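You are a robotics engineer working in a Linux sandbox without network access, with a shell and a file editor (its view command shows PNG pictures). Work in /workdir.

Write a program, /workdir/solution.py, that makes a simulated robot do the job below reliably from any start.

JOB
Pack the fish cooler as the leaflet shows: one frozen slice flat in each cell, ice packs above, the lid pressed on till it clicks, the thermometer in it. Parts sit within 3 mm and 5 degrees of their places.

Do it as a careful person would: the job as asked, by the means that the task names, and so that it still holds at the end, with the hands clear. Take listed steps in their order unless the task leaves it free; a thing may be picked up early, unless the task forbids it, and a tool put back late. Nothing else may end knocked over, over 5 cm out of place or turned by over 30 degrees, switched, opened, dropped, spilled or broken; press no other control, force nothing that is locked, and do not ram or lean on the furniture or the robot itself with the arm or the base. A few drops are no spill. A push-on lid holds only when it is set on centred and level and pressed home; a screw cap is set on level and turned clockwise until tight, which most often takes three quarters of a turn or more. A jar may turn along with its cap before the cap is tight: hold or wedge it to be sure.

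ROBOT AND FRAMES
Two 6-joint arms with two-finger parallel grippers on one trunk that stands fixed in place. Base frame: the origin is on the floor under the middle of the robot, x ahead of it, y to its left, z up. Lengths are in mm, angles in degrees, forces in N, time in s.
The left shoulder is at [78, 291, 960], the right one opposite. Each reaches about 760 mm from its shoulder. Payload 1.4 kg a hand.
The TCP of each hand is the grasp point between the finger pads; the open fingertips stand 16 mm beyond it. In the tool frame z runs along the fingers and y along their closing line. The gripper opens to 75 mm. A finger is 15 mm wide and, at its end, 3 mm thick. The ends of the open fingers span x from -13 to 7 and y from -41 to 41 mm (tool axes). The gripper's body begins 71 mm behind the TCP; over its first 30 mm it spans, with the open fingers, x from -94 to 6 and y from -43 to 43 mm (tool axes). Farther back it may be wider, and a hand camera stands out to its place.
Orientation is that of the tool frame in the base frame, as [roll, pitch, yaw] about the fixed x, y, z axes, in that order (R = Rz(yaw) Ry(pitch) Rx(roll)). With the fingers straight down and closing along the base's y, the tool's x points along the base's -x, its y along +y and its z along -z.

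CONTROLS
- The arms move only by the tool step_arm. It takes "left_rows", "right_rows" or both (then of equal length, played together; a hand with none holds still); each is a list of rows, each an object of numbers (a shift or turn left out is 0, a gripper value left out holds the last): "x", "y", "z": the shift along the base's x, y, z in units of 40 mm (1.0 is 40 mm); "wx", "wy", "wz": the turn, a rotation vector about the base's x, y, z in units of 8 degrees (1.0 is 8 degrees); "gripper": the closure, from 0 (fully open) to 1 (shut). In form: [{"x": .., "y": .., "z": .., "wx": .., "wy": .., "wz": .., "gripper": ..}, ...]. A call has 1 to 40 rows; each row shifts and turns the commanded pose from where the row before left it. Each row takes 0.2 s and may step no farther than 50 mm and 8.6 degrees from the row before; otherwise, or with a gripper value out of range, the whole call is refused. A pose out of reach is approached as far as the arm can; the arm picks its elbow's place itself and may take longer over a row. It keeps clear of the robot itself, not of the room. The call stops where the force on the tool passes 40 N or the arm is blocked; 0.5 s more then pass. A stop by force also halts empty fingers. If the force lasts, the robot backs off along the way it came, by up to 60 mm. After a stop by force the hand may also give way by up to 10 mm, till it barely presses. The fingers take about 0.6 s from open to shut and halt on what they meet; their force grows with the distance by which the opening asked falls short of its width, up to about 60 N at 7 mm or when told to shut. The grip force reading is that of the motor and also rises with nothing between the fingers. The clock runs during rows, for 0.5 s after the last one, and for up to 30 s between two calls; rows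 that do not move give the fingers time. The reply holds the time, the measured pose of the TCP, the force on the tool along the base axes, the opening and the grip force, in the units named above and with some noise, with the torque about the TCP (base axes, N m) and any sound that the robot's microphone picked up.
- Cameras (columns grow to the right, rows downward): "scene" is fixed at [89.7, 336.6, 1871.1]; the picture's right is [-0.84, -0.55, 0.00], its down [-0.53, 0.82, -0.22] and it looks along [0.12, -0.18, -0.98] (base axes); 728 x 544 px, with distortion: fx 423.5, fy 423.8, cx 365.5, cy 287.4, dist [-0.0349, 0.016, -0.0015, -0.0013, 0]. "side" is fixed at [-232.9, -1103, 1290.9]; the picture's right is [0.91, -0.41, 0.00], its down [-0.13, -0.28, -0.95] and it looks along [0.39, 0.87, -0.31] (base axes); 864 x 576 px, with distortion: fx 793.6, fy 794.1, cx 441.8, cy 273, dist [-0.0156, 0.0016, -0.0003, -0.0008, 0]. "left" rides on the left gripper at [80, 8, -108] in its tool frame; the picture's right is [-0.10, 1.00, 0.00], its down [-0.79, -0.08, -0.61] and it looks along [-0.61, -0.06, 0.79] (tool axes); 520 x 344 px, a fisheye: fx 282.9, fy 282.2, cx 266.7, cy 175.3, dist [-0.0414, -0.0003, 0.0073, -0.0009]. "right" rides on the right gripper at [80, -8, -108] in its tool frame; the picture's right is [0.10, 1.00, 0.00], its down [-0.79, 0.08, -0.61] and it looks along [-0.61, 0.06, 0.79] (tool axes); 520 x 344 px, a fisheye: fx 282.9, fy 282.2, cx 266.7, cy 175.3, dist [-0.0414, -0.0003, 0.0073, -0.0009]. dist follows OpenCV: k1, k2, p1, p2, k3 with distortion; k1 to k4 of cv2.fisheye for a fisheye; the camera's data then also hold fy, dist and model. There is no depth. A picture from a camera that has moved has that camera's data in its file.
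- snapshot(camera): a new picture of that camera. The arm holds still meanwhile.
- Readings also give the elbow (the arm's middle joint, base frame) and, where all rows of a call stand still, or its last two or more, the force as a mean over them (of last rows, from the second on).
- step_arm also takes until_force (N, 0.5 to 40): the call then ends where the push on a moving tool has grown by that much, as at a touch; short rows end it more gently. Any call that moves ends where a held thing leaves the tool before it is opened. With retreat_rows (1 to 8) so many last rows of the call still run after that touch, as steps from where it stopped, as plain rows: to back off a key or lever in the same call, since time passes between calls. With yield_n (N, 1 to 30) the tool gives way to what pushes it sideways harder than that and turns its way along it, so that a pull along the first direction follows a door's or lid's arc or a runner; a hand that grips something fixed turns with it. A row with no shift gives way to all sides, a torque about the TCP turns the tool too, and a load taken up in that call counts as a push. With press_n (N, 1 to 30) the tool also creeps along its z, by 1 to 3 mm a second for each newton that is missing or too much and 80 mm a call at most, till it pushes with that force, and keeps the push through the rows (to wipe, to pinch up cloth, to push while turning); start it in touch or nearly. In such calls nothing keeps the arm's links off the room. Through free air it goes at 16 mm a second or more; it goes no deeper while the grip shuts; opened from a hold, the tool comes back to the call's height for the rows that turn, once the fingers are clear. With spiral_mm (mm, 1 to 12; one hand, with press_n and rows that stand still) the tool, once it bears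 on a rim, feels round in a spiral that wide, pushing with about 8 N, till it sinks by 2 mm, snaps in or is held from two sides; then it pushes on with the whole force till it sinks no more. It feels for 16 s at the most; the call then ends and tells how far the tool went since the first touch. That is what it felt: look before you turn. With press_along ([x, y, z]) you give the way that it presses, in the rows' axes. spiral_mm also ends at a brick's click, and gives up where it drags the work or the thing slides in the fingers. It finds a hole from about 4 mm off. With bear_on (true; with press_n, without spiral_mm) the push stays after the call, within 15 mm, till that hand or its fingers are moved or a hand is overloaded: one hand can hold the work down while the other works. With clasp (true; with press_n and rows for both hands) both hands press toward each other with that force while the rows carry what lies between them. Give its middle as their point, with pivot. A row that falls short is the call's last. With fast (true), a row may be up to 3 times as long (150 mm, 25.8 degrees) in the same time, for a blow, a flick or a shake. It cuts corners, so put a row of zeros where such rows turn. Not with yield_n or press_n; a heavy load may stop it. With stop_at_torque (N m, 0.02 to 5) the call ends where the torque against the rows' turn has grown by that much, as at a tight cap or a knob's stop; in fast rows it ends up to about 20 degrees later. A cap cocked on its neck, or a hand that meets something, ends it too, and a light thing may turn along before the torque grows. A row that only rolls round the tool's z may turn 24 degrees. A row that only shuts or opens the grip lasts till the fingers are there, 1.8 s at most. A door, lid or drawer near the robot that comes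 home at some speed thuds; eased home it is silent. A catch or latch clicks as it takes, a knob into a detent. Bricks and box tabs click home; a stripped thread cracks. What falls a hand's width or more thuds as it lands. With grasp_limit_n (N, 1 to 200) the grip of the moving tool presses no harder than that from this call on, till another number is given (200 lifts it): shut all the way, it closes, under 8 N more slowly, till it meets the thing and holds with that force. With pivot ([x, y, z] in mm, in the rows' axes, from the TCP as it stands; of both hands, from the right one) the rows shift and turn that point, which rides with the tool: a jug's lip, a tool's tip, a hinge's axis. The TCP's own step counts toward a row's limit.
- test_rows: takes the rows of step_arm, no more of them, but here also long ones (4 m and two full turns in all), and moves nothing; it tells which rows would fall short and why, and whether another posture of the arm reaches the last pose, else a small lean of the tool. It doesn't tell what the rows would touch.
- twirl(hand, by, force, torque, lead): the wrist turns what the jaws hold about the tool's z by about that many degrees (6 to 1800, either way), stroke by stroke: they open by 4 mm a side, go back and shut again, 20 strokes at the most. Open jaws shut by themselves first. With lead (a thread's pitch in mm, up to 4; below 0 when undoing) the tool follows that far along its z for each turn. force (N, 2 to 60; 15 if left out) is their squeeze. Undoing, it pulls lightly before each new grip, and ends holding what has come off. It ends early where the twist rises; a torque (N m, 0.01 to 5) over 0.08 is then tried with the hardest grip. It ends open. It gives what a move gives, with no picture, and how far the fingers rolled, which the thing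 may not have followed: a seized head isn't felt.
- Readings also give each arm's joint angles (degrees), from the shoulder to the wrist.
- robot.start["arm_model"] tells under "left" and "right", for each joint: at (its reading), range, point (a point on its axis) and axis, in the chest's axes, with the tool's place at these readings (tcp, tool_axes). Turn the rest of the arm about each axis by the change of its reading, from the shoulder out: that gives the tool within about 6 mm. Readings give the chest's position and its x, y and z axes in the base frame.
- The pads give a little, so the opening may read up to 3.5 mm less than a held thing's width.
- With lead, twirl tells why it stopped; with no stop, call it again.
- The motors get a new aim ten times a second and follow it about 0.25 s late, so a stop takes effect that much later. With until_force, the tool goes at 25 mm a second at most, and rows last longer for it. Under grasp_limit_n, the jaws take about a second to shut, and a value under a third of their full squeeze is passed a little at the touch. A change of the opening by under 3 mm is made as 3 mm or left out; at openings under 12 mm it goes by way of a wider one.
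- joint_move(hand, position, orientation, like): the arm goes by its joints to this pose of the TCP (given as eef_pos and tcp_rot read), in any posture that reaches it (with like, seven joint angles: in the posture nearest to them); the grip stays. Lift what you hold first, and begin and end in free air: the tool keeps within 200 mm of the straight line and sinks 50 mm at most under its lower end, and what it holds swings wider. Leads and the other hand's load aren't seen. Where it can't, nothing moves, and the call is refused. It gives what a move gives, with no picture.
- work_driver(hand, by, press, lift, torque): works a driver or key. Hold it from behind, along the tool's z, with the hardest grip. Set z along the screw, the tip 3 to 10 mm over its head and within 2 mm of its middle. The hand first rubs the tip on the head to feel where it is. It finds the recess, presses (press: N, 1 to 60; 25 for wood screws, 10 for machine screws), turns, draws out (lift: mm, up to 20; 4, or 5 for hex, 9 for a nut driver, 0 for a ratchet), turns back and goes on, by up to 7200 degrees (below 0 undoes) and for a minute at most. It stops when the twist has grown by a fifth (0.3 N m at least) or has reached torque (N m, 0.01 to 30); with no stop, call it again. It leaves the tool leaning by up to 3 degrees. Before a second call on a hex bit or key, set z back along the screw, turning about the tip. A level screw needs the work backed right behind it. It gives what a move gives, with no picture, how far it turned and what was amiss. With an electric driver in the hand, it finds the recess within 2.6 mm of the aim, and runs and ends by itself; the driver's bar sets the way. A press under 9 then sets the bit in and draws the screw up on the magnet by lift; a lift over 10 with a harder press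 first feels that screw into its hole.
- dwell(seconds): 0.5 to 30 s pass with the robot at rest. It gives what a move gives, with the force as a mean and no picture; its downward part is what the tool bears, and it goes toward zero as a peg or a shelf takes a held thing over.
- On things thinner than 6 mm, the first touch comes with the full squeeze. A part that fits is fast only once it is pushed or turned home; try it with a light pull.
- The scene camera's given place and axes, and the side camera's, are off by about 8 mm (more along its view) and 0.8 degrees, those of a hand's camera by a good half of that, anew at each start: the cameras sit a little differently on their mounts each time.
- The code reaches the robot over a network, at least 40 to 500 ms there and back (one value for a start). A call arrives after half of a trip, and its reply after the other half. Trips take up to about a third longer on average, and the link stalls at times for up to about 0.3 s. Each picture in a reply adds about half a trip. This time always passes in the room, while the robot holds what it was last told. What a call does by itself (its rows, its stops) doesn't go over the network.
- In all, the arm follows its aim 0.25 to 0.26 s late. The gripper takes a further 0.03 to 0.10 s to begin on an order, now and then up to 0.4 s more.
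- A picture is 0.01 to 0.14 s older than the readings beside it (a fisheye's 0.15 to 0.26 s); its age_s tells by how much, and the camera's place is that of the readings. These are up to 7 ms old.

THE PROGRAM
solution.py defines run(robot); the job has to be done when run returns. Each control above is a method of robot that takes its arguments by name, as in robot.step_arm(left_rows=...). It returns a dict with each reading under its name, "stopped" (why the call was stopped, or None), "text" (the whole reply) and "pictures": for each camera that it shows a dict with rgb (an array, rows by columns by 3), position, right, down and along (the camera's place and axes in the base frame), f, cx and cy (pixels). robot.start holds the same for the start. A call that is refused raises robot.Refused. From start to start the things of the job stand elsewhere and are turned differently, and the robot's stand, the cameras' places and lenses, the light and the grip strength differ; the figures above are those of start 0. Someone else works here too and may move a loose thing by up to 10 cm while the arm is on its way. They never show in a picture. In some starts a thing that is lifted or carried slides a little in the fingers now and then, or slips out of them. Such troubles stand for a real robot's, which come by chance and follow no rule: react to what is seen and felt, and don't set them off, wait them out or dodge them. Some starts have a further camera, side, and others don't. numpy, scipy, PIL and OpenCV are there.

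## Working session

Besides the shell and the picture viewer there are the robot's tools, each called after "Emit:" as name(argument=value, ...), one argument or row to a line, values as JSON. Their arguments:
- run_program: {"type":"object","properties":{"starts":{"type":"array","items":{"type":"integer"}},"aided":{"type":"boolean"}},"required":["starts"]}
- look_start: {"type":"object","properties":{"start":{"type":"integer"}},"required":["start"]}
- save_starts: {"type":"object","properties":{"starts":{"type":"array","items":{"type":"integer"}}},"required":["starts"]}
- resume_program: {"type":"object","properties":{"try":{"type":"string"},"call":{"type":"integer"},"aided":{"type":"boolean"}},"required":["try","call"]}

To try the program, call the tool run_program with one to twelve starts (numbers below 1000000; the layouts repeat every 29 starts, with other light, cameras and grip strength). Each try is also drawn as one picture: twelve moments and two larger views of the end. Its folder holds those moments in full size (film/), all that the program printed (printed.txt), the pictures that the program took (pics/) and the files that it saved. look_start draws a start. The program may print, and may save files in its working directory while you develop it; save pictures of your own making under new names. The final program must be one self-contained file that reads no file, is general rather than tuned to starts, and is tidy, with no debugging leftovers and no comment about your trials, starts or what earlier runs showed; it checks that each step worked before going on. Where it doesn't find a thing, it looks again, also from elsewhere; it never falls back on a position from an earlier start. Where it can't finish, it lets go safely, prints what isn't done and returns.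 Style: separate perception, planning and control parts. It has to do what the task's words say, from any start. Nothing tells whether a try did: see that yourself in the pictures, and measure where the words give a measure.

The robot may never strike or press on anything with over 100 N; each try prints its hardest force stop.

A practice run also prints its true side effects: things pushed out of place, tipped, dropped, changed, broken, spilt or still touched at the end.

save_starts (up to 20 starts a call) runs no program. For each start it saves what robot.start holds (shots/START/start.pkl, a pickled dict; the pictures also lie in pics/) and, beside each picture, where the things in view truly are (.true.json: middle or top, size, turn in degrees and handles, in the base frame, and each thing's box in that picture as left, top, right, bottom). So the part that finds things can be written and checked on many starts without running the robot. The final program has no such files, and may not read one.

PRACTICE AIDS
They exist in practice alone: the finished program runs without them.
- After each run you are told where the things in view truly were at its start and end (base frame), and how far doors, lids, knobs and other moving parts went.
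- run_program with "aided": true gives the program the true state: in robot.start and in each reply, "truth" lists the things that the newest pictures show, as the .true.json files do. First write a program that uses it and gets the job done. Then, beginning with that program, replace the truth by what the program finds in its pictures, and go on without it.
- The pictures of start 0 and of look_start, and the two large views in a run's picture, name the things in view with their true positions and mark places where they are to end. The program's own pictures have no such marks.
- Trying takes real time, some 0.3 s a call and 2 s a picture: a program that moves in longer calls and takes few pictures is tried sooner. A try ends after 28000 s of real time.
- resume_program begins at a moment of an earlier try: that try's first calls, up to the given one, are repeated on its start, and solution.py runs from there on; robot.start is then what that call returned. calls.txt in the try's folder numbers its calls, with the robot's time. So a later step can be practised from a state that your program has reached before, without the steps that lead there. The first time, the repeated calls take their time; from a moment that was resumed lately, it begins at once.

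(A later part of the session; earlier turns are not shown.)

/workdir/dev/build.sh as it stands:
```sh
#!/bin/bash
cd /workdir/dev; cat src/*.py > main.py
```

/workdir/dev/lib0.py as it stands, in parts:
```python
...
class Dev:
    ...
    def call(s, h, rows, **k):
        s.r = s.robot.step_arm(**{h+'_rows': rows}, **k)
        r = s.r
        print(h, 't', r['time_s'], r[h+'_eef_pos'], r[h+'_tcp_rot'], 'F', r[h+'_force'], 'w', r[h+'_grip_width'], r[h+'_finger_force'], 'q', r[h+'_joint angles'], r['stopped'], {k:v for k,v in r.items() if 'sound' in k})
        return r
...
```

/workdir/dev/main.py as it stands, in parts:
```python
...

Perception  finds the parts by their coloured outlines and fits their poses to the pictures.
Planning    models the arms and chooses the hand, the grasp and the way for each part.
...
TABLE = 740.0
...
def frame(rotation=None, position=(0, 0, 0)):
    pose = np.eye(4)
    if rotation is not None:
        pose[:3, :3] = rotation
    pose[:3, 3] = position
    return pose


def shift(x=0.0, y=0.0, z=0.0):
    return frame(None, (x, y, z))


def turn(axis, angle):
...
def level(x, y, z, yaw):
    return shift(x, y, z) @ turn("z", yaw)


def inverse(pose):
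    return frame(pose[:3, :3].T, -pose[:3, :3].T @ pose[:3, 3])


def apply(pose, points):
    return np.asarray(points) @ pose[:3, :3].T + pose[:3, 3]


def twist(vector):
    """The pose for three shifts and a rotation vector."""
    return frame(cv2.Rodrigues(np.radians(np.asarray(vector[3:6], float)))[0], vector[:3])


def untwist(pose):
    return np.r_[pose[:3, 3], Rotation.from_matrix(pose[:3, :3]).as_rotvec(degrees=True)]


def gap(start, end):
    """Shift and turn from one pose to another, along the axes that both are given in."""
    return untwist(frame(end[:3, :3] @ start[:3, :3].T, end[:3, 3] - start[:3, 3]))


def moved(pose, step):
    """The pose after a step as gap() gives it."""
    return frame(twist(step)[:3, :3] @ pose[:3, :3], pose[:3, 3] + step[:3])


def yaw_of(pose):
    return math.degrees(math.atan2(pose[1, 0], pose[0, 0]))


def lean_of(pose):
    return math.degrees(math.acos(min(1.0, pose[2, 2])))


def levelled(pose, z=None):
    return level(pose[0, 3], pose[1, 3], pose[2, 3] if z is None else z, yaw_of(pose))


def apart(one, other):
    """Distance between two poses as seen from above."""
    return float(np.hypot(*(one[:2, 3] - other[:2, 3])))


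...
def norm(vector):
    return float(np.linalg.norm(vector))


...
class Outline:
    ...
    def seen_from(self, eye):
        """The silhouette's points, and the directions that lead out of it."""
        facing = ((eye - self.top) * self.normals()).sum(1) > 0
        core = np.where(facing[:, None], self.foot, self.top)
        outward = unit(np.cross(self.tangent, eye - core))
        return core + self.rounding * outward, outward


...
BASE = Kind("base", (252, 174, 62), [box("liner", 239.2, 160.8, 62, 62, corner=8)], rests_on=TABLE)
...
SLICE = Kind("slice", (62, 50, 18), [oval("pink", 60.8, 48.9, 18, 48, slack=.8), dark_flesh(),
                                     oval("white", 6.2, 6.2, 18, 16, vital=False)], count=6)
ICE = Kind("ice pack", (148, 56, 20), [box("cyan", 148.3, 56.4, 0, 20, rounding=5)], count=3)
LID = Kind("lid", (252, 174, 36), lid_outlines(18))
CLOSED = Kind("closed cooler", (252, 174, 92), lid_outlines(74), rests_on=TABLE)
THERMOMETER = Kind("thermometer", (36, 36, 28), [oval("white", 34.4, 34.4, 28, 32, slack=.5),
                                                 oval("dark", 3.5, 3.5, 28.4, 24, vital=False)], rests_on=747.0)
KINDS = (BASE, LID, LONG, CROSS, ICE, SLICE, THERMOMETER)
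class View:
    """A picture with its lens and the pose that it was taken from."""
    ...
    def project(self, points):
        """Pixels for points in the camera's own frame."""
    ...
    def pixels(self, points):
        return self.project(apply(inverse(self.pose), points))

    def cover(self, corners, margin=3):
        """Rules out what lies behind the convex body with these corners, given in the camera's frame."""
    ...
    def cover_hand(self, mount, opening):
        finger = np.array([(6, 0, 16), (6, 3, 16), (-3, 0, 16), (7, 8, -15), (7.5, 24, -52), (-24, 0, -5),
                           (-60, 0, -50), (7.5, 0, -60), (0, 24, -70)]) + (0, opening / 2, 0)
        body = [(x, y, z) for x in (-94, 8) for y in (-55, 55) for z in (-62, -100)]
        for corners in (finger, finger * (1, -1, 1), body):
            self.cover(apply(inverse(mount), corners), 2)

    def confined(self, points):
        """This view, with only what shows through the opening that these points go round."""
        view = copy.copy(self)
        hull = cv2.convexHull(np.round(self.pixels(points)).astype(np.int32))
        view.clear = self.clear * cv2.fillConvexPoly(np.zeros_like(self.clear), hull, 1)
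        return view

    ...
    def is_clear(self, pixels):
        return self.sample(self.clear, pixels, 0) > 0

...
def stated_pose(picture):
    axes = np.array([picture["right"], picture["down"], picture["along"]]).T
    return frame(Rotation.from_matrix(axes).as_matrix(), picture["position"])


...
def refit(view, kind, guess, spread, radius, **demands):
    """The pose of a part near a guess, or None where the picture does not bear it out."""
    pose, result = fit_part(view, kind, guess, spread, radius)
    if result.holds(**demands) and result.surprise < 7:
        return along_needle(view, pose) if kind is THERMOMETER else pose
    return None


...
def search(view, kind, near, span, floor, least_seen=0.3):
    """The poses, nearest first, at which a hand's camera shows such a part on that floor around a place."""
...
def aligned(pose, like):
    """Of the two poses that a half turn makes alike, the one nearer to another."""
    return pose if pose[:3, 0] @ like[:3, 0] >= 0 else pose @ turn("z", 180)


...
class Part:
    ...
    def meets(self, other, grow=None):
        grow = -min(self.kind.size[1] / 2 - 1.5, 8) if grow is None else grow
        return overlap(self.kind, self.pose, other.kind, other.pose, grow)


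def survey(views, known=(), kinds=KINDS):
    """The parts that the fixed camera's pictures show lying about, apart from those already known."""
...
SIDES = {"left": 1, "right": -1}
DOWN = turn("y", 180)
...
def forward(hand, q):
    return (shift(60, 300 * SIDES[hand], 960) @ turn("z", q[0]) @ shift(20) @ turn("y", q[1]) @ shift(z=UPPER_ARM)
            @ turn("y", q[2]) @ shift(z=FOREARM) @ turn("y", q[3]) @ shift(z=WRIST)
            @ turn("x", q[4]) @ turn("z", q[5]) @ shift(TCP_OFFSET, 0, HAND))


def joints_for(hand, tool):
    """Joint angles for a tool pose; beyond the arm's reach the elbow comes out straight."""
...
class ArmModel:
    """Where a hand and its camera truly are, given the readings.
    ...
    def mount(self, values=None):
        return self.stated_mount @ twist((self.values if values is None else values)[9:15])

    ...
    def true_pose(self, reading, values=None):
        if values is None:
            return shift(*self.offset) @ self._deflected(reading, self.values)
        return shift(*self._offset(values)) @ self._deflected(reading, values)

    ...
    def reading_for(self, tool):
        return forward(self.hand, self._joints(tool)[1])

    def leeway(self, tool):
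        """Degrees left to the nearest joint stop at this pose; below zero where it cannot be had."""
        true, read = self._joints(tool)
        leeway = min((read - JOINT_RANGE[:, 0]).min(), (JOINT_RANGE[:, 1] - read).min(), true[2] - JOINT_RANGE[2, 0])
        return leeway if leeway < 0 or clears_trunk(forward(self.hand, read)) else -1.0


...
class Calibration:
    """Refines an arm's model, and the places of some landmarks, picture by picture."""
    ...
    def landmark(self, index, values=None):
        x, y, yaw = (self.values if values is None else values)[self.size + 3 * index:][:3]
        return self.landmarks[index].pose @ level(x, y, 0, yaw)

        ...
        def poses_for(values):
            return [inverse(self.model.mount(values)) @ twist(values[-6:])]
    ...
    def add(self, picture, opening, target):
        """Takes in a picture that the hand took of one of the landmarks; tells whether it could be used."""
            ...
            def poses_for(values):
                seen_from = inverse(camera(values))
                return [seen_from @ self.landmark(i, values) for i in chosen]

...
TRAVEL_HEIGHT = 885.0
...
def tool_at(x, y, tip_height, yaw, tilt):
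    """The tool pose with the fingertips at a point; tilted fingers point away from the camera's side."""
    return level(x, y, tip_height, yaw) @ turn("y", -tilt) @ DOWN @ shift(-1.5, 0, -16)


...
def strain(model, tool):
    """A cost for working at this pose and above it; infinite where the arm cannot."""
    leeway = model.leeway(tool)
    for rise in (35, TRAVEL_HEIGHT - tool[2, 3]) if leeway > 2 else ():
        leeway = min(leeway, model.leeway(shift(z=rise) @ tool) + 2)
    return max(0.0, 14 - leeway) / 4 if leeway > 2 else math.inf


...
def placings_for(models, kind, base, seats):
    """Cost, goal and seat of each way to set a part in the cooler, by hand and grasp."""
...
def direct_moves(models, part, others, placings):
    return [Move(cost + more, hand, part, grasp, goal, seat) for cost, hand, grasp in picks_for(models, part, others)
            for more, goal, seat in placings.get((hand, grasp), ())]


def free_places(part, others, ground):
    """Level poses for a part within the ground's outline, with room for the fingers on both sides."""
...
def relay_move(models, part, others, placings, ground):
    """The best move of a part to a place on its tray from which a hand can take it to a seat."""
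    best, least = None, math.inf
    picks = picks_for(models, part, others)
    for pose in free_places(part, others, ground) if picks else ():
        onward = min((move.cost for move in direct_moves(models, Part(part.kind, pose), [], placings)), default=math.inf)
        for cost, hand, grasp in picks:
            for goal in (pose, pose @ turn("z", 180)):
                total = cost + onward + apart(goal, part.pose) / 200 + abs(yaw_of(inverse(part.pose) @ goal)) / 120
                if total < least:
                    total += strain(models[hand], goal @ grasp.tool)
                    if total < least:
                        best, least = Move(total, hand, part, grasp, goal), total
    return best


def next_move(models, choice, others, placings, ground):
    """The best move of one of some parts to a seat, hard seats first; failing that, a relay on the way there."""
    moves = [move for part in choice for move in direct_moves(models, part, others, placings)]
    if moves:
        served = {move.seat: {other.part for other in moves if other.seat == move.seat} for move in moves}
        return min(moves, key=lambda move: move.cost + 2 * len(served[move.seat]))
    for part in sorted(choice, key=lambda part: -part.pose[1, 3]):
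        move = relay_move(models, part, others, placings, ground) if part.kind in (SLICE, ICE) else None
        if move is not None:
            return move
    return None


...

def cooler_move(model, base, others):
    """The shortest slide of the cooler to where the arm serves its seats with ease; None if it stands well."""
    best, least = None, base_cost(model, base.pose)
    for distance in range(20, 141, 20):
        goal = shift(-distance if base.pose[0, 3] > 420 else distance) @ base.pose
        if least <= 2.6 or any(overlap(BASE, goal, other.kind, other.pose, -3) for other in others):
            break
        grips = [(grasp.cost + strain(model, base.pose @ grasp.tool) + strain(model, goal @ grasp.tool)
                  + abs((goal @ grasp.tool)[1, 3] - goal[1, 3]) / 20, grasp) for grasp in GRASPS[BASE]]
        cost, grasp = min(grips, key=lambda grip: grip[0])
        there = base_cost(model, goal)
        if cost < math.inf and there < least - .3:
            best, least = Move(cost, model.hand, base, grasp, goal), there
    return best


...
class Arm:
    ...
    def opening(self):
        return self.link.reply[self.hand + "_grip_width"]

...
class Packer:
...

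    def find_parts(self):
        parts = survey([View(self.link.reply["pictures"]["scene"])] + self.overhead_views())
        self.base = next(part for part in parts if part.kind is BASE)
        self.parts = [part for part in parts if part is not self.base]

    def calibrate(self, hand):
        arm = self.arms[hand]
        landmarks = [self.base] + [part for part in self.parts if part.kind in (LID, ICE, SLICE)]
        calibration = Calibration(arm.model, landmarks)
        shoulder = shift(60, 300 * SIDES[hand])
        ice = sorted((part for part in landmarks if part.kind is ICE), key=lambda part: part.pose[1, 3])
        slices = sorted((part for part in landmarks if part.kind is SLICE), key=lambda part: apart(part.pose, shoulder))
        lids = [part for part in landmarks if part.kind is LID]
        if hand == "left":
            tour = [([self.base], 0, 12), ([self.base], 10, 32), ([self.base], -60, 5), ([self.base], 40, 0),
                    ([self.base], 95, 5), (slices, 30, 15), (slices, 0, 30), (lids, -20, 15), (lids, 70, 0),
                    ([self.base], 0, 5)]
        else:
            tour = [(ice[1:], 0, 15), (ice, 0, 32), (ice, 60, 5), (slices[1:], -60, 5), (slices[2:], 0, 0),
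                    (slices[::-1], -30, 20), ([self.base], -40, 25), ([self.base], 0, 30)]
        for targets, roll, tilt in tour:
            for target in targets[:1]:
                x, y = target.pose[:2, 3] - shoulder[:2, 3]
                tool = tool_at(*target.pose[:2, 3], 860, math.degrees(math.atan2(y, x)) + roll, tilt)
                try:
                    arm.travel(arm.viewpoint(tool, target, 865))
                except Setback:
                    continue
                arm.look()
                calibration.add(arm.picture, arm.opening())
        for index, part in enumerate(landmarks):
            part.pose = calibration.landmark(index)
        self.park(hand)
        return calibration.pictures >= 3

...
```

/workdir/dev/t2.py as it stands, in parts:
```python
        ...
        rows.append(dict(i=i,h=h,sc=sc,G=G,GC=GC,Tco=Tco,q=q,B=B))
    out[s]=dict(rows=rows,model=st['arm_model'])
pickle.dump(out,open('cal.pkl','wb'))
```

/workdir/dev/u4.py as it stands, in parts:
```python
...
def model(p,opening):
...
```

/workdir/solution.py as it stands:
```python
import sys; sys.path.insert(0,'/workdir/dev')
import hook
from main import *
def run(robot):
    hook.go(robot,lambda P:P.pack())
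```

```bash
cd /workdir/dev; python3 - <<'E'
p='src/d_plan.py'; s=open(p).read()
s=s.replace('''    for pose in free_places(part, others, ground) if picks else ():
        onward = min((move.cost for move in direct_moves(models, Part(part.kind, pose), [], placings)), default=math.inf)
''','''    for pose in sorted(free_places(part, others, ground), key=lambda pose: apart(pose, part.pose)) if picks else ():
        if picks[0][0] + apart(pose, part.pose) / 200 > least:
            break
        onward = min(grasp.cost + strain(models[hand], pose @ grasp.tool) + min(way[0] for way in ways)
                     for (hand, grasp), ways in placings.items())
''')
s=s.replace('''if part.kind in (SLICE, ICE) else None''','''if placings and part.kind in (SLICE, ICE) else None''')
open(p,'w').write(s)
E
cat > src/e_ctrl.py <<'E'
# ======================================================================================================
# Control
# ======================================================================================================

class Setback(Exception):
    """A step went wrong in a way that another attempt may mend."""


class Link:
    """The robot, the newest readings that it gave, and the number of clicks that it has heard."""

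    def __init__(self, robot):
        self.robot, self.reply, self.clicks = robot, robot.start, 0

    def step(self, hand, rows, **options):
        self.reply = self.robot.step_arm(**{hand + "_rows": rows}, **options)
        self.clicks += "click" in self.reply["text"].lower()

    def snapshot(self, camera):
        return self.robot.snapshot(camera=camera)["pictures"][camera]


@dataclass
class Load:
    """A held part: its pose in the tool frame, how it was taken and where from."""
    kind: Kind
    pose: np.ndarray
    grasp: Grasp
    origin: np.ndarray


class Arm:
    """One arm, moved by where its hand truly is. Its soft joints are followed up by the readings."""

    def __init__(self, link, hand):
        self.link, self.hand = link, hand
        self.command = self.reading()
        self.bias = np.zeros(6)
        self.picture = link.reply["pictures"][hand]
        self.model = ArmModel(hand, inverse(self.command) @ stated_pose(self.picture))
        self.load = None

    def reading(self):
        rotation = Rotation.from_euler("xyz", self.link.reply[self.hand + "_tcp_rot"], degrees=True)
        return frame(rotation.as_matrix(), self.link.reply[self.hand + "_eef_pos"])

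    def pose(self):
        return self.model.true_pose(self.reading())

    def opening(self):
        return self.link.reply[self.hand + "_grip_width"]

    def holds(self):
        return self.load is not None and self.opening() > .4 * self.load.grasp.width

    def lag(self):
        """How far the hand stays above its command: a measure of what bears it up."""
        return self.reading()[2, 3] - self.command[2, 3]

    def error(self, target):
        return gap(self.reading(), self.model.reading_for(target))

    def aim(self, goal):
        """The tool pose that puts the held part at a goal."""
        return goal @ inverse(self.load.pose)

    # ---- Moving

    def _play(self, commands, stride):
        rows = []
        for command in commands:
            step = gap(self.command, command)
            count = max(1, math.ceil(norm(step[:3]) / stride), math.ceil(norm(step[3:]) / 8))
            row = step / count / (40, 40, 40, 8, 8, 8)
            rows += [dict(zip(("x", "y", "z", "wx", "wy", "wz"), map(float, row)))] * count
            self.command = command
        rows.append({"x": 0.0})
        for first in range(0, len(rows), 40):
            self.link.step(self.hand, rows[first:first + 40])
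            if self.link.reply["stopped"]:
                self.command = moved(self.reading(), self.bias)
                raise Setback(f"the {self.hand} hand was stopped ({self.link.reply['stopped']})")
        if self.load is not None and not self.holds():
            raise Setback(f"the {self.load.kind.name} has slipped out of the fingers")

    def _way(self, start, end):
        """Poses along the straight line, turning the way that keeps the wrist within its range."""
        first, last = joints_for(self.hand, start), joints_for(self.hand, end)
        count = max(1, math.ceil(norm(end[:3, 3] - start[:3, 3]) / 34), math.ceil(abs(last - first)[[0, 4, 5]].max() / 7))
        return [frame(forward(self.hand, first + share * (last - first))[:3, :3],
                      start[:3, 3] + share * (end[:3, 3] - start[:3, 3]))
                for share in np.arange(1, count) / count] + [end]

    def move(self, *targets, stride=36):
        """Goes through true poses in free air."""
        readings, way = [self.reading()] + [self.model.reading_for(target) for target in targets], []
        for start, end in zip(readings, readings[1:]):
            way += self._way(start, end)
        self._play([moved(pose, self.bias) for pose in way], stride)
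        self.bias += .25 * np.clip(gap(self.reading(), self.command) - self.bias, -8, 8)

    def travel(self, target):
        """Goes to a pose by way of the travelling height."""
        here = self.pose()
        if apart(here, target) < 90 and norm(gap(here, target)[3:]) < 25 and here[2, 3] > TRAVEL_HEIGHT - 30:
            return self.move(target)
        over = [shift(z=max(0.0, TRAVEL_HEIGHT - pose[2, 3])) @ pose for pose in (here, target)]
        return self.move(*over, target)

    def rise(self, height, stride=12):
        """Goes straight up from where the hand is, giving up any push."""
        self.move(shift(z=height) @ self.pose(), stride=stride)

    def nudge(self, step, stride=10):
        self._play([moved(self.command, step)], stride)

    def settle(self, target, within=0.7, tries=7):
        """Makes up for the joints' friction and sag until the hand is at the target."""
        for _ in range(tries):
            error = self.error(target)
            if norm(error[:2]) < within and abs(error[2]) < 2 * within and norm(error[3:]) < .6 * within:
                return
            self.nudge(.85 * error)
        if norm(self.error(target)[:3]) > 6:
            raise Setback(f"the {self.hand} hand does not get to its place")

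    def lower(self, target, stride=6.0):
        """Comes down to the target in short, corrected steps; returns how far above it the hand was held up."""
        free, steer = None, np.zeros(2)
        for _ in range(30):
            error, height = self.error(target), self.reading()[2, 3]
            if error[2] > -.6:
                break
            drop = min(stride, max(.3 - error[2], 1.5))
            aside = np.clip(steer + .7 * error[:2], -7, 7) - steer
            steer += aside
            self.nudge(np.r_[aside, -drop, .7 * error[3:]])
            free = self.lag() if free is None or height - self.reading()[2, 3] > .6 * drop else free
            if self.lag() > free + 9:
                break
        return -self.error(target)[2]

    def press(self, depth):
        """Presses down by sending the soft arm that far past what it rests on, or until a click."""
        start, clicks = self.command, self.link.clicks
        for _ in range(int(depth / 8) + 3):
            if self.lag() > depth or self.link.clicks > clicks:
                break
            self.nudge(np.r_[0, 0, -8, 0, 0, 0], 8)
        self._play([frame(start[:3, :3], np.r_[start[:2, 3], self.reading()[2, 3] - 5])], 15)

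    def drag(self, target):
        """Moves sideways and about the upright to a target while the fingers bear on something."""
        for _ in range(10):
            error = self.error(target) * (1, 1, 0, 0, 0, 1)
            if norm(error[:2]) < .6 and abs(error[5]) < .6:
                break
            self.nudge(.8 * error, 4)

    def grip(self, opening, force=None):
        options = {} if force is None else {"grasp_limit_n": force}
        if force is not None or abs(opening - self.opening()) > 1.5:
            self.link.step(self.hand, [{"gripper": float(np.clip(1 - opening / 75, 0, 1))}], **options)

    def let_go(self, spread):
        self.load = None
        self.grip(self.opening() + spread)
        self.move(shift(z=12) @ self.pose(), shift(z=55) @ self.pose(), stride=12)

    # ---- Looking

    def _view(self, pose):
        view = View(self.picture, pose)
        view.cover_hand(self.model.mount(), self.opening())
        return view

    def look(self):
        """A view from the hand. What it holds is measured in it, and then ruled out of it."""
        self.picture = self.link.snapshot(self.hand)
        tool = self.model.true_pose(stated_pose(self.picture) @ inverse(self.model.stated_mount))
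        view = self._view(tool @ self.model.mount())
        if self.load is not None:
            pose = held_pose(view, self.load.kind, inverse(self.model.mount()), self.load.pose)
            if pose is None:
                raise Setback(f"the {self.load.kind.name} is not seen in the fingers")
            self.load.pose = pose
            self._cover_load(view)
        return view

    def _cover_load(self, view):
        if self.load is not None:
            view.cover(apply(inverse(self.model.mount()) @ self.load.pose, self.load.kind.corners(1)))

    def _has_room(self, pose):
        corners = np.zeros((0, 3)) if self.load is None else apply(pose @ self.load.pose, self.load.kind.corners())
        return self.model.leeway(pose) > 2 and np.all((corners[:, 0] > 200) | (corners[:, 2] > 865))

    def viewpoint(self, tool, part, lowest):
        """A pose, turned like the tool, from which the camera sees as much of a part as it can."""
        view = self._view(np.eye(4))
        self._cover_load(view)
        points = apply(part.pose, np.vstack([outline.top for outline in part.kind.outlines]))
        best, best_merit = None, -math.inf
        for depth in range(70, 211, 20):
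            for ahead in range(-60, 61, 20):
                for aside in range(-160, 161, 40):
                    pose = frame(tool[:3, :3], points.mean(0) - tool[:3, :3] @ (ahead, aside, depth))
                    view.pose = pose @ self.model.mount()
                    merit = view.is_clear(view.pixels(points)).mean() - norm(pose[:3, 3] - tool[:3, 3]) / 700
                    if merit > best_merit and pose[2, 3] >= lowest and self._has_room(pose):
                        best, best_merit = pose, merit
        return best

    def look_at(self, part, tool=None, lowest=TRAVEL_HEIGHT - 10):
        """Goes to where a part shows well, with the hand turned like the tool or as suits the arm, and looks."""
        x, y = part.pose[:2, 3]
        bearing = math.degrees(math.atan2(y - 300 * SIDES[self.hand], x - 60))
        tools = [] if tool is None else [tool]
        for tool in tools + [tool_at(x, y, 860, bearing, tilt) for tilt in (10, 30, -10, 45)]:
            pose = self.viewpoint(tool, part, lowest)
            if pose is not None:
                self.travel(pose)
                return self.look()
        raise Setback(f"the {self.hand} hand finds no place to look at the {part.kind.name} from")


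class Packer:
    """Takes the leaflet's steps one by one, and keeps track of where everything is."""
    PARKS = ((190, 500, 990), (210, 170, 990))

    def __init__(self, robot):
        self.link = Link(robot)
        self.arms = {hand: Arm(self.link, hand) for hand in SIDES}
        self.models = {hand: arm.model for hand, arm in self.arms.items()}
        self.base, self.parts, self.ground = None, [], None
        self.sitting = {step.kind.name: {} for step in STEPS}
        self.last_arm, self.lost_at, self.unchecked = self.arms["left"], None, set()

    # ---- Getting to know the table and the arms

    def park(self, hand, index=0):
        x, y, z = self.PARKS[index]
        target = level(x, y * SIDES[hand], z, 0) @ turn("y", -10) @ DOWN
        if apart(self.arms[hand].pose(), target) > 30:
            self.arms[hand].travel(target)

    def use(self, hand):
        """One arm, with the other out of its way."""
        self.park("left" if hand == "right" else "right")
        self.last_arm = self.arms[hand]
        return self.last_arm

    def overhead_views(self):
        views = []
        for index in (1, 0):
            for hand in SIDES:
                self.park(hand, index)
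            views.append(View(self.link.snapshot("scene")))
        return views

    def find_parts(self):
        parts = survey([View(self.link.robot.start["pictures"]["scene"])] + self.overhead_views())
        self.base = next((part for part in parts if part.kind is BASE), None)
        self.parts = [part for part in parts if part is not self.base]
        corners = [apply(part.pose, part.kind.corners()[:4])[:, :2] for part in parts if part.kind in (SLICE, ICE)]
        if self.base is None or len(corners) < 4:
            raise Setback("the cooler and its contents are not seen")
        self.ground = cv2.convexHull(np.vstack(corners).astype(np.float32))[:, 0]

    def calibrate(self, hand):
        """Learns how the arm and its camera deviate, from pictures of the parts in many postures."""
        arm = self.use(hand)
        landmarks = [self.base] + [part for part in self.parts if part.kind in (LID, ICE, SLICE)]
        calibration = Calibration(ArmModel(hand, arm.model.stated_mount), landmarks)
        arm.model = self.models[hand] = calibration.model
        for target, tool in calibration_tour(hand, landmarks):
            pose = arm.viewpoint(tool, target, 865)
            if pose is not None:
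                arm.travel(pose)
                arm.look()
                calibration.add(arm.picture, arm.opening(), target)
        if calibration.pictures < 4:
            raise Setback(f"the {hand} hand does not see the parts where the fixed camera does")
        for index, part in enumerate(landmarks):
            part.pose = calibration.landmark(index)

    def prepare(self):
        self.find_parts()
        for hand in ("right", "left"):
            self.calibrate(hand)
        return True

    # ---- Finding things

    def packed(self):
        return [Part(step.kind, self.base.pose @ step.seats[index] @ offset)
                for step in STEPS for index, offset in self.sitting[step.kind.name].items()]

    def sight(self, view, part, least_seen=.3):
        """Updates a part's pose from a picture, also if it has been moved; tells whether it is there."""
        others = [other for other in self.parts + self.packed() if other is not part and other.kind is part.kind]
        pose = locate(view, part, others, least_seen)
        if pose is not None:
            part.pose = pose
        return pose is not None

    def sight_cooler(self, arm, tool=None):
        view = arm.look_at(self.base, tool)
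        if not self.sight(view, self.base, .2):
            found = survey(self.overhead_views(), kinds=[self.base.kind]) if arm.load is None else []
            if found:
                self.base.pose = aligned(found[0].pose, self.base.pose)
            raise Setback("the cooler is not where it was")
        return view

    def look_for(self, kind, wanted):
        """Looks for parts until that many are known: where one was lost, from overhead, then all over the table."""
        def known():
            return [part for part in self.parts + self.packed() if part.kind is kind]

        def look_round(place):
            arm = self.use("left" if place[1, 3] > 20 else "right")
            view = arm.look_at(Part(BASE, levelled(place, TABLE - 40)))
            for pose in scour(view, kind, place):
                if len(known()) < wanted and not any(same_spot(kind, pose, other.pose) for other in known()):
                    self.parts.append(Part(kind, pose))

        if self.lost_at is not None and len(known()) < wanted:
            look_round(self.lost_at)
        self.lost_at = None
        if len(known()) < wanted:
            self.parts += survey(self.overhead_views(), self.parts + self.packed(), [kind])
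        for y in range(620, -400, -200):
            for x in (300, 500):
                if len(known()) < wanted:
                    look_round(shift(x, y))

    # ---- Picking and placing

    def take_hold(self, arm, part, grasp):
        """Closes the fingers on a part; returns its pose in the tool frame."""
        kind, expected = part.kind, part.pose
        arm.grip(grasp.opening)
        view = arm.look_at(part, part.pose @ grasp.tool, part.pose[2, 3] + kind.size[2] + 60)
        if not self.sight(view, part):
            self.parts = [other for other in self.parts if other is not part]
            raise Setback(f"the {kind.name} is not where it was")
        if apart(expected, part.pose) > 25 or strain(arm.model, part.pose @ grasp.tool) == math.inf:
            raise Setback(f"the {kind.name} has been moved")
        clearance = kind.size[2] - (grasp.tool @ shift(z=16))[2, 3] + 10
        arm.move(shift(z=clearance) @ part.pose @ grasp.tool)
        arm.settle(shift(z=clearance) @ part.pose @ grasp.tool, 1.5)
        if not sharpen(arm.look(), part):
            raise Setback(f"the {kind.name} is not under the hand")
        target = part.pose @ grasp.tool
        arm.settle(shift(z=clearance - 4) @ target, 1.0)
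        if arm.lower(target) > 3:
            raise Setback(f"the fingers do not come down beside the {kind.name}")
        arm.settle(target, .8, 3)
        arm.grip(0, grasp.force)
        if not max(grasp.width - 4.5, 1) < arm.opening() < grasp.width + 3:
            closed = arm.opening()
            arm.grip(grasp.opening)
            raise Setback(f"the fingers closed to {closed} mm on the {kind.name}")
        slip = gap(target, arm.pose())[:3]
        slip -= target[:3, 1] * (slip @ target[:3, 1])
        return inverse(shift(*slip) @ target) @ part.pose

    def pick(self, arm, part, grasp):
        arm.load = Load(part.kind, self.take_hold(arm, part, grasp), grasp, part.pose)
        self.parts.remove(part)
        arm.rise(45, 8)

    def place(self, arm, step, goal):
        """Sets the held part on a seat, correcting the aim by sight on the way down."""
        def target(height, aside=(0, 0)):
            return arm.aim(shift(*aside, height) @ self.base.pose @ goal)

        self.sight_cooler(arm, target(0))
        if strain(arm.model, target(0)) == math.inf:
            self.put_down(arm, arm.load.origin)
            return
        if step.kind is LID:
            aside = self.base.pose[:3, :3] @ (goal @ arm.load.grasp.tool)[:3, :2] @ (45, 0)
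            aside -= (self.base.pose @ goal)[:3, 0] * np.sign(arm.load.grasp.tool[0, 3]) * 55
            arm.travel(target(24, aside[:2]))
            arm.settle(target(24, aside[:2]), 1.5)
            sharpen(arm.look(), self.base)
        arm.move(target(step.stations[0] + 8))
        for height in step.stations:
            if arm.lower(target(height + 2), 12) > 4:
                raise Setback(f"the {step.kind.name} is held up above its place")
            arm.settle(target(height + 2), 1.0)
            view = arm.look()
            if step.kind is not LID and not sharpen(view, self.base):
                raise Setback("the cooler is not under the hand")
            arm.settle(target(height))
        arm.lower(target(step.drop), 4)
        if step.push:
            arm.press(step.push)
        if -arm.error(target(max(step.drop, 0)))[2] > 3.5:
            raise Setback(f"the {step.kind.name} does not go down into its place")
        arm.let_go(step.spread)

    def put_down(self, arm, goal):
        """Sets the held part down outside the cooler."""
        arm.travel(arm.aim(shift(z=35) @ goal))
        try:
            arm.look()
        except Setback:
            self.lost_at = goal
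        arm.settle(arm.aim(shift(z=20) @ goal), 1.0)
        arm.lower(arm.aim(shift(z=-4) @ goal), 6)
        self.parts.append(Part(arm.load.kind, goal))
        arm.let_go(12)

    def slide_cooler(self):
        """Slides the cooler by its wall to where all of it is within easy reach."""
        move = cooler_move(self.models["left"], self.base, self.parts) if self.base.kind is BASE else None
        if move is not None:
            arm = self.use("left")
            held = inverse(self.take_hold(arm, self.base, move.grasp))
            arm.move(shift(*gap(self.base.pose, move.goal)[:2]) @ self.base.pose @ held, stride=5)
            self.base.pose = levelled(arm.pose() @ inverse(held), self.base.pose[2, 3])
            arm.let_go(16)
            self.sight_cooler(arm)
        return True

    def carry(self, step):
        """Takes one part of this step to a free seat, or on its way there."""
        kind, sitting = step.kind, self.sitting[step.kind.name]
        self.look_for(kind, kind.count)
        choice = [part for part in self.parts if part.kind is kind]
        choice = [part for part in choice if part.meets(self.base)] or choice
        seats = {index: seat for index, seat in enumerate(step.seats) if index not in sitting}
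        move = next_move(self.models, choice, self.parts, placings_for(self.models, kind, self.base.pose, seats),
                         self.ground)
        if move is None:
            self.slide_cooler()
            raise Setback(f"there is no {kind.name} within reach")
        arm = self.use(move.hand)
        self.pick(arm, move.part, move.grasp)
        if move.seat is None:
            self.put_down(arm, move.goal)
            return
        for tries_left in (2, 1, 0):
            try:
                self.place(arm, step, move.goal)
                break
            except Setback:
                if not tries_left or not arm.holds():
                    raise
        if move.part not in self.parts and not any(part.pose is move.part.pose for part in self.parts):
            sitting[move.seat] = np.eye(4)
            self.unchecked.add(move.seat)

    def tidy(self):
        """Frees and raises the hands after a setback."""
        for arm in self.arms.values():
            if arm.holds():
                self.put_down(arm, arm.load.origin)
            elif arm.load is not None:
                self.lost_at, arm.load = arm.pose(), None
            if arm.pose()[2, 3] < TRAVEL_HEIGHT - 80:
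                arm.rise(TRAVEL_HEIGHT - 20 - arm.pose()[2, 3])

    # ---- Checking and correcting

    def examine(self, step):
        """Measures how the parts sit on the seats of this step that ought to be filled."""
        arm, sitting = self.use(self.last_arm.hand), self.sitting[step.kind.name]
        arm.grip(75)
        view = self.sight_cooler(arm, arm.pose())
        for index in list(sitting):
            seat = step.seats[index]
            offset = seat_offset(view, step.kind, self.base, seat, sitting[index])
            if offset is None:
                arm = self.use("left")
                closer = arm.look_at(Part(step.kind, self.base.pose @ seat))
                sharpen(closer, self.base)
                offset = seat_offset(closer, step.kind, self.base, seat, sitting[index])
            if offset is None:
                self.lost_at = self.base.pose @ seat
                del sitting[index]
            else:
                sitting[index] = offset
        self.unchecked.clear()

    def slide(self, step, index):
        """Corrects a flat part that lies a little off its seat, with the fingertips on its top."""
        arm, offset = self.use("left"), self.sitting[step.kind.name][index]
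        part, goal = Part(step.kind, self.base.pose @ step.seats[index] @ offset), self.base.pose @ step.seats[index]
        touches = [tool_at(0, 0, step.kind.size[2], yaw, tilt) for yaw in (0, 180) for tilt in (0, 10, 20, 30)]
        touch = min(touches, key=lambda touch: strain(arm.model, goal @ touch) - touch[2, 2] * -3)
        self.unchecked.add(index)
        arm.grip(26)
        arm.travel(shift(z=45) @ part.pose @ touch)
        sharpen(arm.look(), part)
        arm.settle(shift(z=40) @ part.pose @ touch, 1.5)
        arm.lower(shift(z=-6) @ part.pose @ touch)
        arm.drag(goal @ inverse(levelled(part.pose, goal[2, 3])) @ arm.pose())
        arm.nudge(np.r_[0, 0, arm.lag() + 10, 0, 0, 0])
        arm.rise(45)

    def advance(self, step):
        """Does the next thing that this step needs; tells whether it is complete."""
        sitting = self.sitting[step.kind.name]
        if self.unchecked:
            self.examine(step)
        for index, offset in list(sitting.items()):
            if misfit(step.kind, offset) > 1:
                if step.kind in (SLICE, ICE) and lies_flat(offset):
                    self.slide(step, index)
                    return False
                self.parts.append(Part(step.kind, self.base.pose @ step.seats[index] @ sitting.pop(index)))
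        if len(sitting) == len(step.seats):
            return True
        self.carry(step)
        return False

    def persist(self, attempt, tries):
        """Repeats an attempt until it reports success, mending setbacks in between."""
        for _ in range(tries):
            try:
                self.tidy()
                if attempt():
                    return True
            except Setback as setback:
                print(f"Setback: {setback}.")
        return False

    def pack(self):
        self.persist(self.prepare, 3)
        self.persist(self.slide_cooler, 3)
        for step in STEPS[:4]:
            self.persist(lambda: self.advance(step), 3 * len(step.seats) + 4)
        for hand in SIDES:
            self.park(hand)


def run(robot):
    Packer(robot).pack()
E
cat >> src/b_perc.py <<'E'

def same_spot(kind, pose, other):
    """Whether two sightings must be of the same part, as two of them could not lie so."""
    return abs(pose[2, 3] - other[2, 3]) < .6 * kind.size[2] and Part(kind, pose).meets(Part(kind, other))


def locate(view, part, others, least_seen):
    """A part's pose where it was or, if it has been moved, nearby; None where it does not show."""
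    kind = part.kind
    turned = 15 if kind is SLICE else .1 if kind is THERMOMETER else 2
    pose = refit(view, kind, part.pose, (4, 4, 1.5, .35, .35, turned), 8, least_seen=least_seen)
    if pose is not None:
        return pose
    return next((pose for pose in search(view, kind, part.pose, 130, part.pose[2, 3], least_seen)
                 if not any(same_spot(kind, pose, other.pose) for other in others)), None)


def sharpen(view, part):
    """Refines a pose that was just seen, from nearer by, where less of the part may show."""
    turned = 4 if part.kind is SLICE else .1 if part.kind is THERMOMETER else .8
    pose = refit(view, part.kind, part.pose, (1.5, 1.5, .6, .2, .2, turned), 5, least_seen=.15)
    if pose is not None:
        part.pose = pose
    return pose is not None


def scour(view, kind, near):
    """The poses of such parts around a place, at whatever height they lie."""
    return [pose for floor in (kind.rests_on, 760, 776, 792, 806) for pose in search(view, kind, near, 150, floor, .5)]


def held_pose(view, kind, tool, guess):
    """How a part sits in the fingers, given the tool's pose in the camera's frame; None where it does not show."""
    loose = 2 if kind is SLICE else .1 if kind is THERMOMETER else .6
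    upright = frame(guess[:3, :3] @ turn("z", yaw_of(inverse(guess)))[:3, :3])

    def slid(values):
        return upright @ twist(values) @ upright.T @ guess

    for spread, radius in (((1.5, .4, 1.2, .5, 1.5, loose), 6), ((5, 1, 5, 1, 6, 3 * loose), 22)):
        result = fit(view, [kind.outlines], lambda values: [tool @ slid(values)], np.zeros(6),
                     np.diag(np.square(spread)), radius)
        if result.holds(least_seen=.15) and result.surprise < 6:
            return slid(result.values)
    return None


def seat_offset(view, kind, base, seat, guess):
    """A part's pose in the frame of its seat in the cooler; None where it does not show there."""
    if base.kind is BASE:
        view = view.confined(apply(base.pose, [(x, y, 62) for x in (-114, 114) for y in (-75, 75)]))
    turned = 6 if kind is SLICE else .1 if kind is THERMOMETER else 1.5
    start = base.pose @ seat @ guess
    pose = refit(view, kind, start, (2, 2, 2, 1, 1, turned), 8, least_seen=.4)
    if pose is None:
        pose = next(iter(search(view, kind, start, 16, start[2, 3], .4)), None)
    if pose is None:
        return None
    offset = inverse(base.pose @ seat) @ pose
    if lies_flat(offset):
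        flat = refit(view, kind, base.pose @ seat @ levelled(offset, 0), (1.5, 1.5, .3, .2, .2, turned), 4, least_seen=.4)
        offset = offset if flat is None else inverse(base.pose @ seat) @ flat
    return offset


def lies_flat(offset):
    return abs(offset[2, 3]) < 4 and lean_of(offset) < 4


def misfit(kind, offset):
    """How far a part is off its seat, as a share of what is let pass."""
    turned = 0 if kind is THERMOMETER else abs(yaw_of(offset))
    allowed = 1.9 if kind in (SLICE, ICE) else 2.8
    return max(norm(offset[:2, 3]) / allowed, turned / 3.5) if lies_flat(offset) else math.inf


E
python3 - <<'E'
p='/workdir/dev/src/c_kin.py'; s=open(p).read()
s+='''def calibration_tour(hand, landmarks):
    """Landmarks to look at, each with a turn of the tool, such that every joint's deviation shows."""
    shoulder = shift(60, 300 * SIDES[hand])
    base, lid, ice, slices = (sorted((part for part in landmarks if part.kind is kind),
                                     key=lambda part: apart(part.pose, shoulder)) for kind in (BASE, LID, ICE, SLICE))
    if hand == "left":
        tour = [(base, 0, 12), (base, 10, 32), (base, -60, 5), (base, 40, 0), (slices, 30, 15), (slices, 0, 30),
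                (lid, -20, 15), (lid, 70, 0), (base, 95, 5), (base, 0, 5)]
    else:
        tour = [(ice[1:], 0, 15), (ice, 0, 32), (ice, 60, 5), (slices[1:], -60, 5), (slices[2:], 0, 0),
                (slices[::-1], -30, 20), (base, -40, 25), (base, 0, 30)]
    for targets, roll, tilt in tour:
        for target in targets[:1]:
            x, y = target.pose[:2, 3] - shoulder[:2, 3]
            yield target, tool_at(*target.pose[:2, 3], 860, math.degrees(math.atan2(y, x)) + roll, tilt)


'''
open(p,'w').write(s)
E
./build.sh
cat > hook.py <<'E'
"""Development wrapper: logs calls, fits and overlays; the program itself is main.py."""
import sys, pickle, time, traceback, os, functools, shutil
import main
from main import *
np.set_printoptions(precision=1,suppress=True,linewidth=220)
LOG=None; ST=dict(n=-1,calls=0,view=None,truth=None,img=None,t=0,tag='',depth=0); MOT=[]
def log(*a): print(f"[{ST['calls']}/{ST['t']:.0f}s]",*a,file=LOG,flush=True)
def p4(T): return '(%.1f %.1f %.1f y%.1f l%.1f)'%(*T[:3,3],yaw_of(T),lean_of(T))
def truths(kind):
    out=[]
    for t in ST['truth'] or []:
        if kind.name in t['name']:
            out.append(level(t['centre'][0],t['centre'][1],t['centre'][2]-kind.size[2]/2,t['yaw']+(90 if kind in(SLICE,ICE) else 0)))
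    return out
def flush():
    if ST['img'] is not None:
        cv2.putText(ST['img'],f"{ST['n']} {ST['tag']}",(5,22),0,.7,(0,255,0),2); cv2.imwrite(f"o/{ST['n']:03d}.jpg",ST['img'])
def wrap(owner,name,after=None,before=None):
    f=getattr(owner,name)
    @functools.wraps(f)
    def g(*a,**k):
        if before: before(*a,**k)
        r=f(*a,**k)
        if after: after(r,*a,**k)
        return r
    setattr(owner,name,g)
def install():
    global LOG
    LOG=open('log.txt','w'); os.makedirs('o',exist_ok=True); os.makedirs('raw',exist_ok=True); shutil.copy(main.__file__,'main_copy.py')
    def snapshot(self,camera):
        flush(); r=self.robot.snapshot(camera=camera); ST['calls']+=1; ST['n']+=1; ST['truth']=r.get('truth'); p=r['pictures'][camera]
        ST['img']=cv2.resize(p['rgb'][...,::-1].copy(),None,fx=1.5,fy=1.5,interpolation=cv2.INTER_CUBIC); ST['rgb']=p['rgb']
        ST['tag']=[f.name for f in traceback.extract_stack() if f.filename.endswith(('main.py','solution.py')) and f.name not in('look','g','look_at','sight_cooler')][-1]
        arm=ST['packer'].arms.get(camera)
        pickle.dump(dict(pic=p,truth=ST['truth'],model=arm and arm.model,load=arm and arm.load and (arm.load.kind.name,arm.load.pose),base=ST['packer'].base and ST['packer'].base.pose,reply={k:v for k,v in self.reply.items() if k not in('pictures','truth','arm_model')}),open(f"raw/{ST['n']:03d}.pkl",'wb'))
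        log('PIC',ST['n'],camera,ST['tag']); return p
    Link.snapshot=snapshot
    def stepped(r,self,hand,rows,**k):
        ST['calls']+=1; q=self.reply; ST['t']=q['time_s']; arm=ST['packer'].arms[hand]
        MOT.append(dict(hand=hand,cmd=arm.command.copy(),read=arm.reading(),true=arm.pose(),F=q[hand+'_force'],M=q[hand+'_ft_torque'],n=len(rows),call=ST['calls'],w=q[hand+'_grip_width'],who=[f.name for f in traceback.extract_stack() if f.name not in('g','nudge','_play','stepped')][-1]))
        extra=[l for l in q['text'].split('\n') if not l.startswith(('left','right','time_s','chest'))]
        extra=[l for l in extra if any(w in l.lower() for w in('sound','click','thud','stop','heard','short'))]
        if q['stopped'] or extra: log('   !!',q['stopped'],extra)
    wrap(Link,'step',stepped)
    f0=main.fit
    def fit(view,shapes,poses_for,*a,**k):
        r=f0(view,shapes,poses_for,*a,**k); ST['fit']=r
        if ST['img'] is not None and view.rgb.shape[:2]==ST['rgb'].shape[:2] and view.fisheye and r.matched.sum()>.5*r.in_view.sum():
            for sh,T in zip(shapes,poses_for(r.values)):
                for ol in sh:
                    u=view.project(apply(T,ol.seen_from(inverse(T)[:3,3])[0]))
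                    for x,c in zip(u,view.is_clear(u)):
                        if c: cv2.circle(ST['img'],tuple(np.round(((x+.5)*1.5-.5)*16).astype(int)),12,(0,255,0),-1,cv2.LINE_AA,4)
        return r
    main.fit=fit
    def fs():
        r=ST['fit']; return f"m{r.matched[0]:.0f}/{r.in_view[0]:.0f}/{r.total[0]:.0f} s{r.surprise:.1f}"
    def a_refit(r,view,kind,guess,*a,**k):
        log('   refit',kind.name,fs(),'NONE' if r is None else p4(r)+' d'+str(untwist(inverse(guess)@r)))
    wrap(main,'refit',a_refit)
    wrap(main,'held_pose',lambda r,view,kind,tool,guess: log('   load',fs(),'NONE' if r is None else untwist(inverse(guess)@r)))
    def a_seat(r,view,kind,base,seat,guess):
        tb,tp=truths(BASE),truths(kind); o=''
        if tb and tp:
            S=aligned(tb[0],base.pose)@seat; t=min(tp,key=lambda t:apart(t,S)); o='truth '+str(untwist(inverse(S)@aligned(t,S))[[0,1,2,5]])
        log('  SEAT',kind.name,seat[:2,3],None if r is None else untwist(r),o)
    wrap(main,'seat_offset',a_seat)
    wrap(Calibration,'add',lambda r,self,*a: log('   cal',r,f"{ST['fit'].matched.sum():.0f}/{ST['fit'].in_view.sum():.0f} s{ST['fit'].surprise:.1f}"))
    wrap(Packer,'calibrate',lambda r,self,h: log('CAL',h,self.models[h].values*np.r_[[1]*6,[10]*3,[1]*9]))
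    wrap(Packer,'find_parts',lambda r,self: log('PARTS',' '.join(p.kind.name[:3]+str(np.r_[p.pose[:2,3],yaw_of(p.pose)].round().astype(int)) for p in [self.base]+self.parts)))
    mv=lambda m,*a,**k: log('MOVE',None if m is None else f'{m.part.kind.name} {m.hand} tilt {m.grasp.tilt} cost {m.cost:.1f} {p4(m.part.pose)} -> {p4(m.goal)} seat {m.seat}')
    wrap(main,'next_move',mv); wrap(main,'cooler_move',mv)
    def b_calls(*a,**k): ST['c0']=ST['calls']
    for nm in ('settle','lower','drag'):
        wrap(Arm,nm,lambda r,self,t,*a,nm=nm,**k: log('  ',nm,ST['calls']-ST['c0'],self.error(t),'lag %.1f'%self.lag(),self.link.reply[self.hand+'_force'] if nm!='settle' else ''),b_calls)
    wrap(Arm,'grip',lambda r,self,o,f=None: log('   grip %.0f'%o,'->',self.opening(),self.link.reply[self.hand+'_finger_force']))
    wrap(Arm,'press',lambda r,self,d: log('   PRESS',d,'clicks',self.link.clicks,p4(ST['p0']),'->',p4(self.pose())),lambda self,d: ST.update(p0=self.pose()))
    wrap(Packer,'slide',before=lambda self,st,i: log('SLIDE',st.kind.name,i))
    def init(self,*a): Exception.__init__(self,*a); log('SETBACK',*a)
    Setback.__init__=init
    def save(self,*a,**k):
        link=self.link; robot,reply=link.robot,link.reply; link.robot=None
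        pickle.dump(self,open(f"state_{ST['calls']}.pkl",'wb')); link.robot=robot; log('STATE',ST['calls'],a[0].kind.name if a else '')
    for nm in ('advance','slide_cooler','close'):
        if hasattr(Packer,nm): wrap(Packer,nm,before=save)
def load(state):
    P=pickle.load(open(state,'rb')); byname={k.name:k for k in KINDS+(CLOSED,)}
    for p in P.parts+[P.base]: p.kind=byname[p.kind.name]
    return P
def go(robot,job,state=None):
    install(); t0=time.process_time()
    if state:
        P=load(state); P.link.robot=robot; ST['calls']=int(state.split('_')[-1][:-4])
    else: P=Packer(robot)
    ST['packer']=P
    try: job(P)
    except Exception: log(traceback.format_exc()); print(traceback.format_exc()[-400:])
    flush(); pickle.dump(MOT,open('mot.pkl','wb')); log('END cpu %.0f'%(time.process_time()-t0))
E
python3 -c "import hook"
```

```text
(no output)
```

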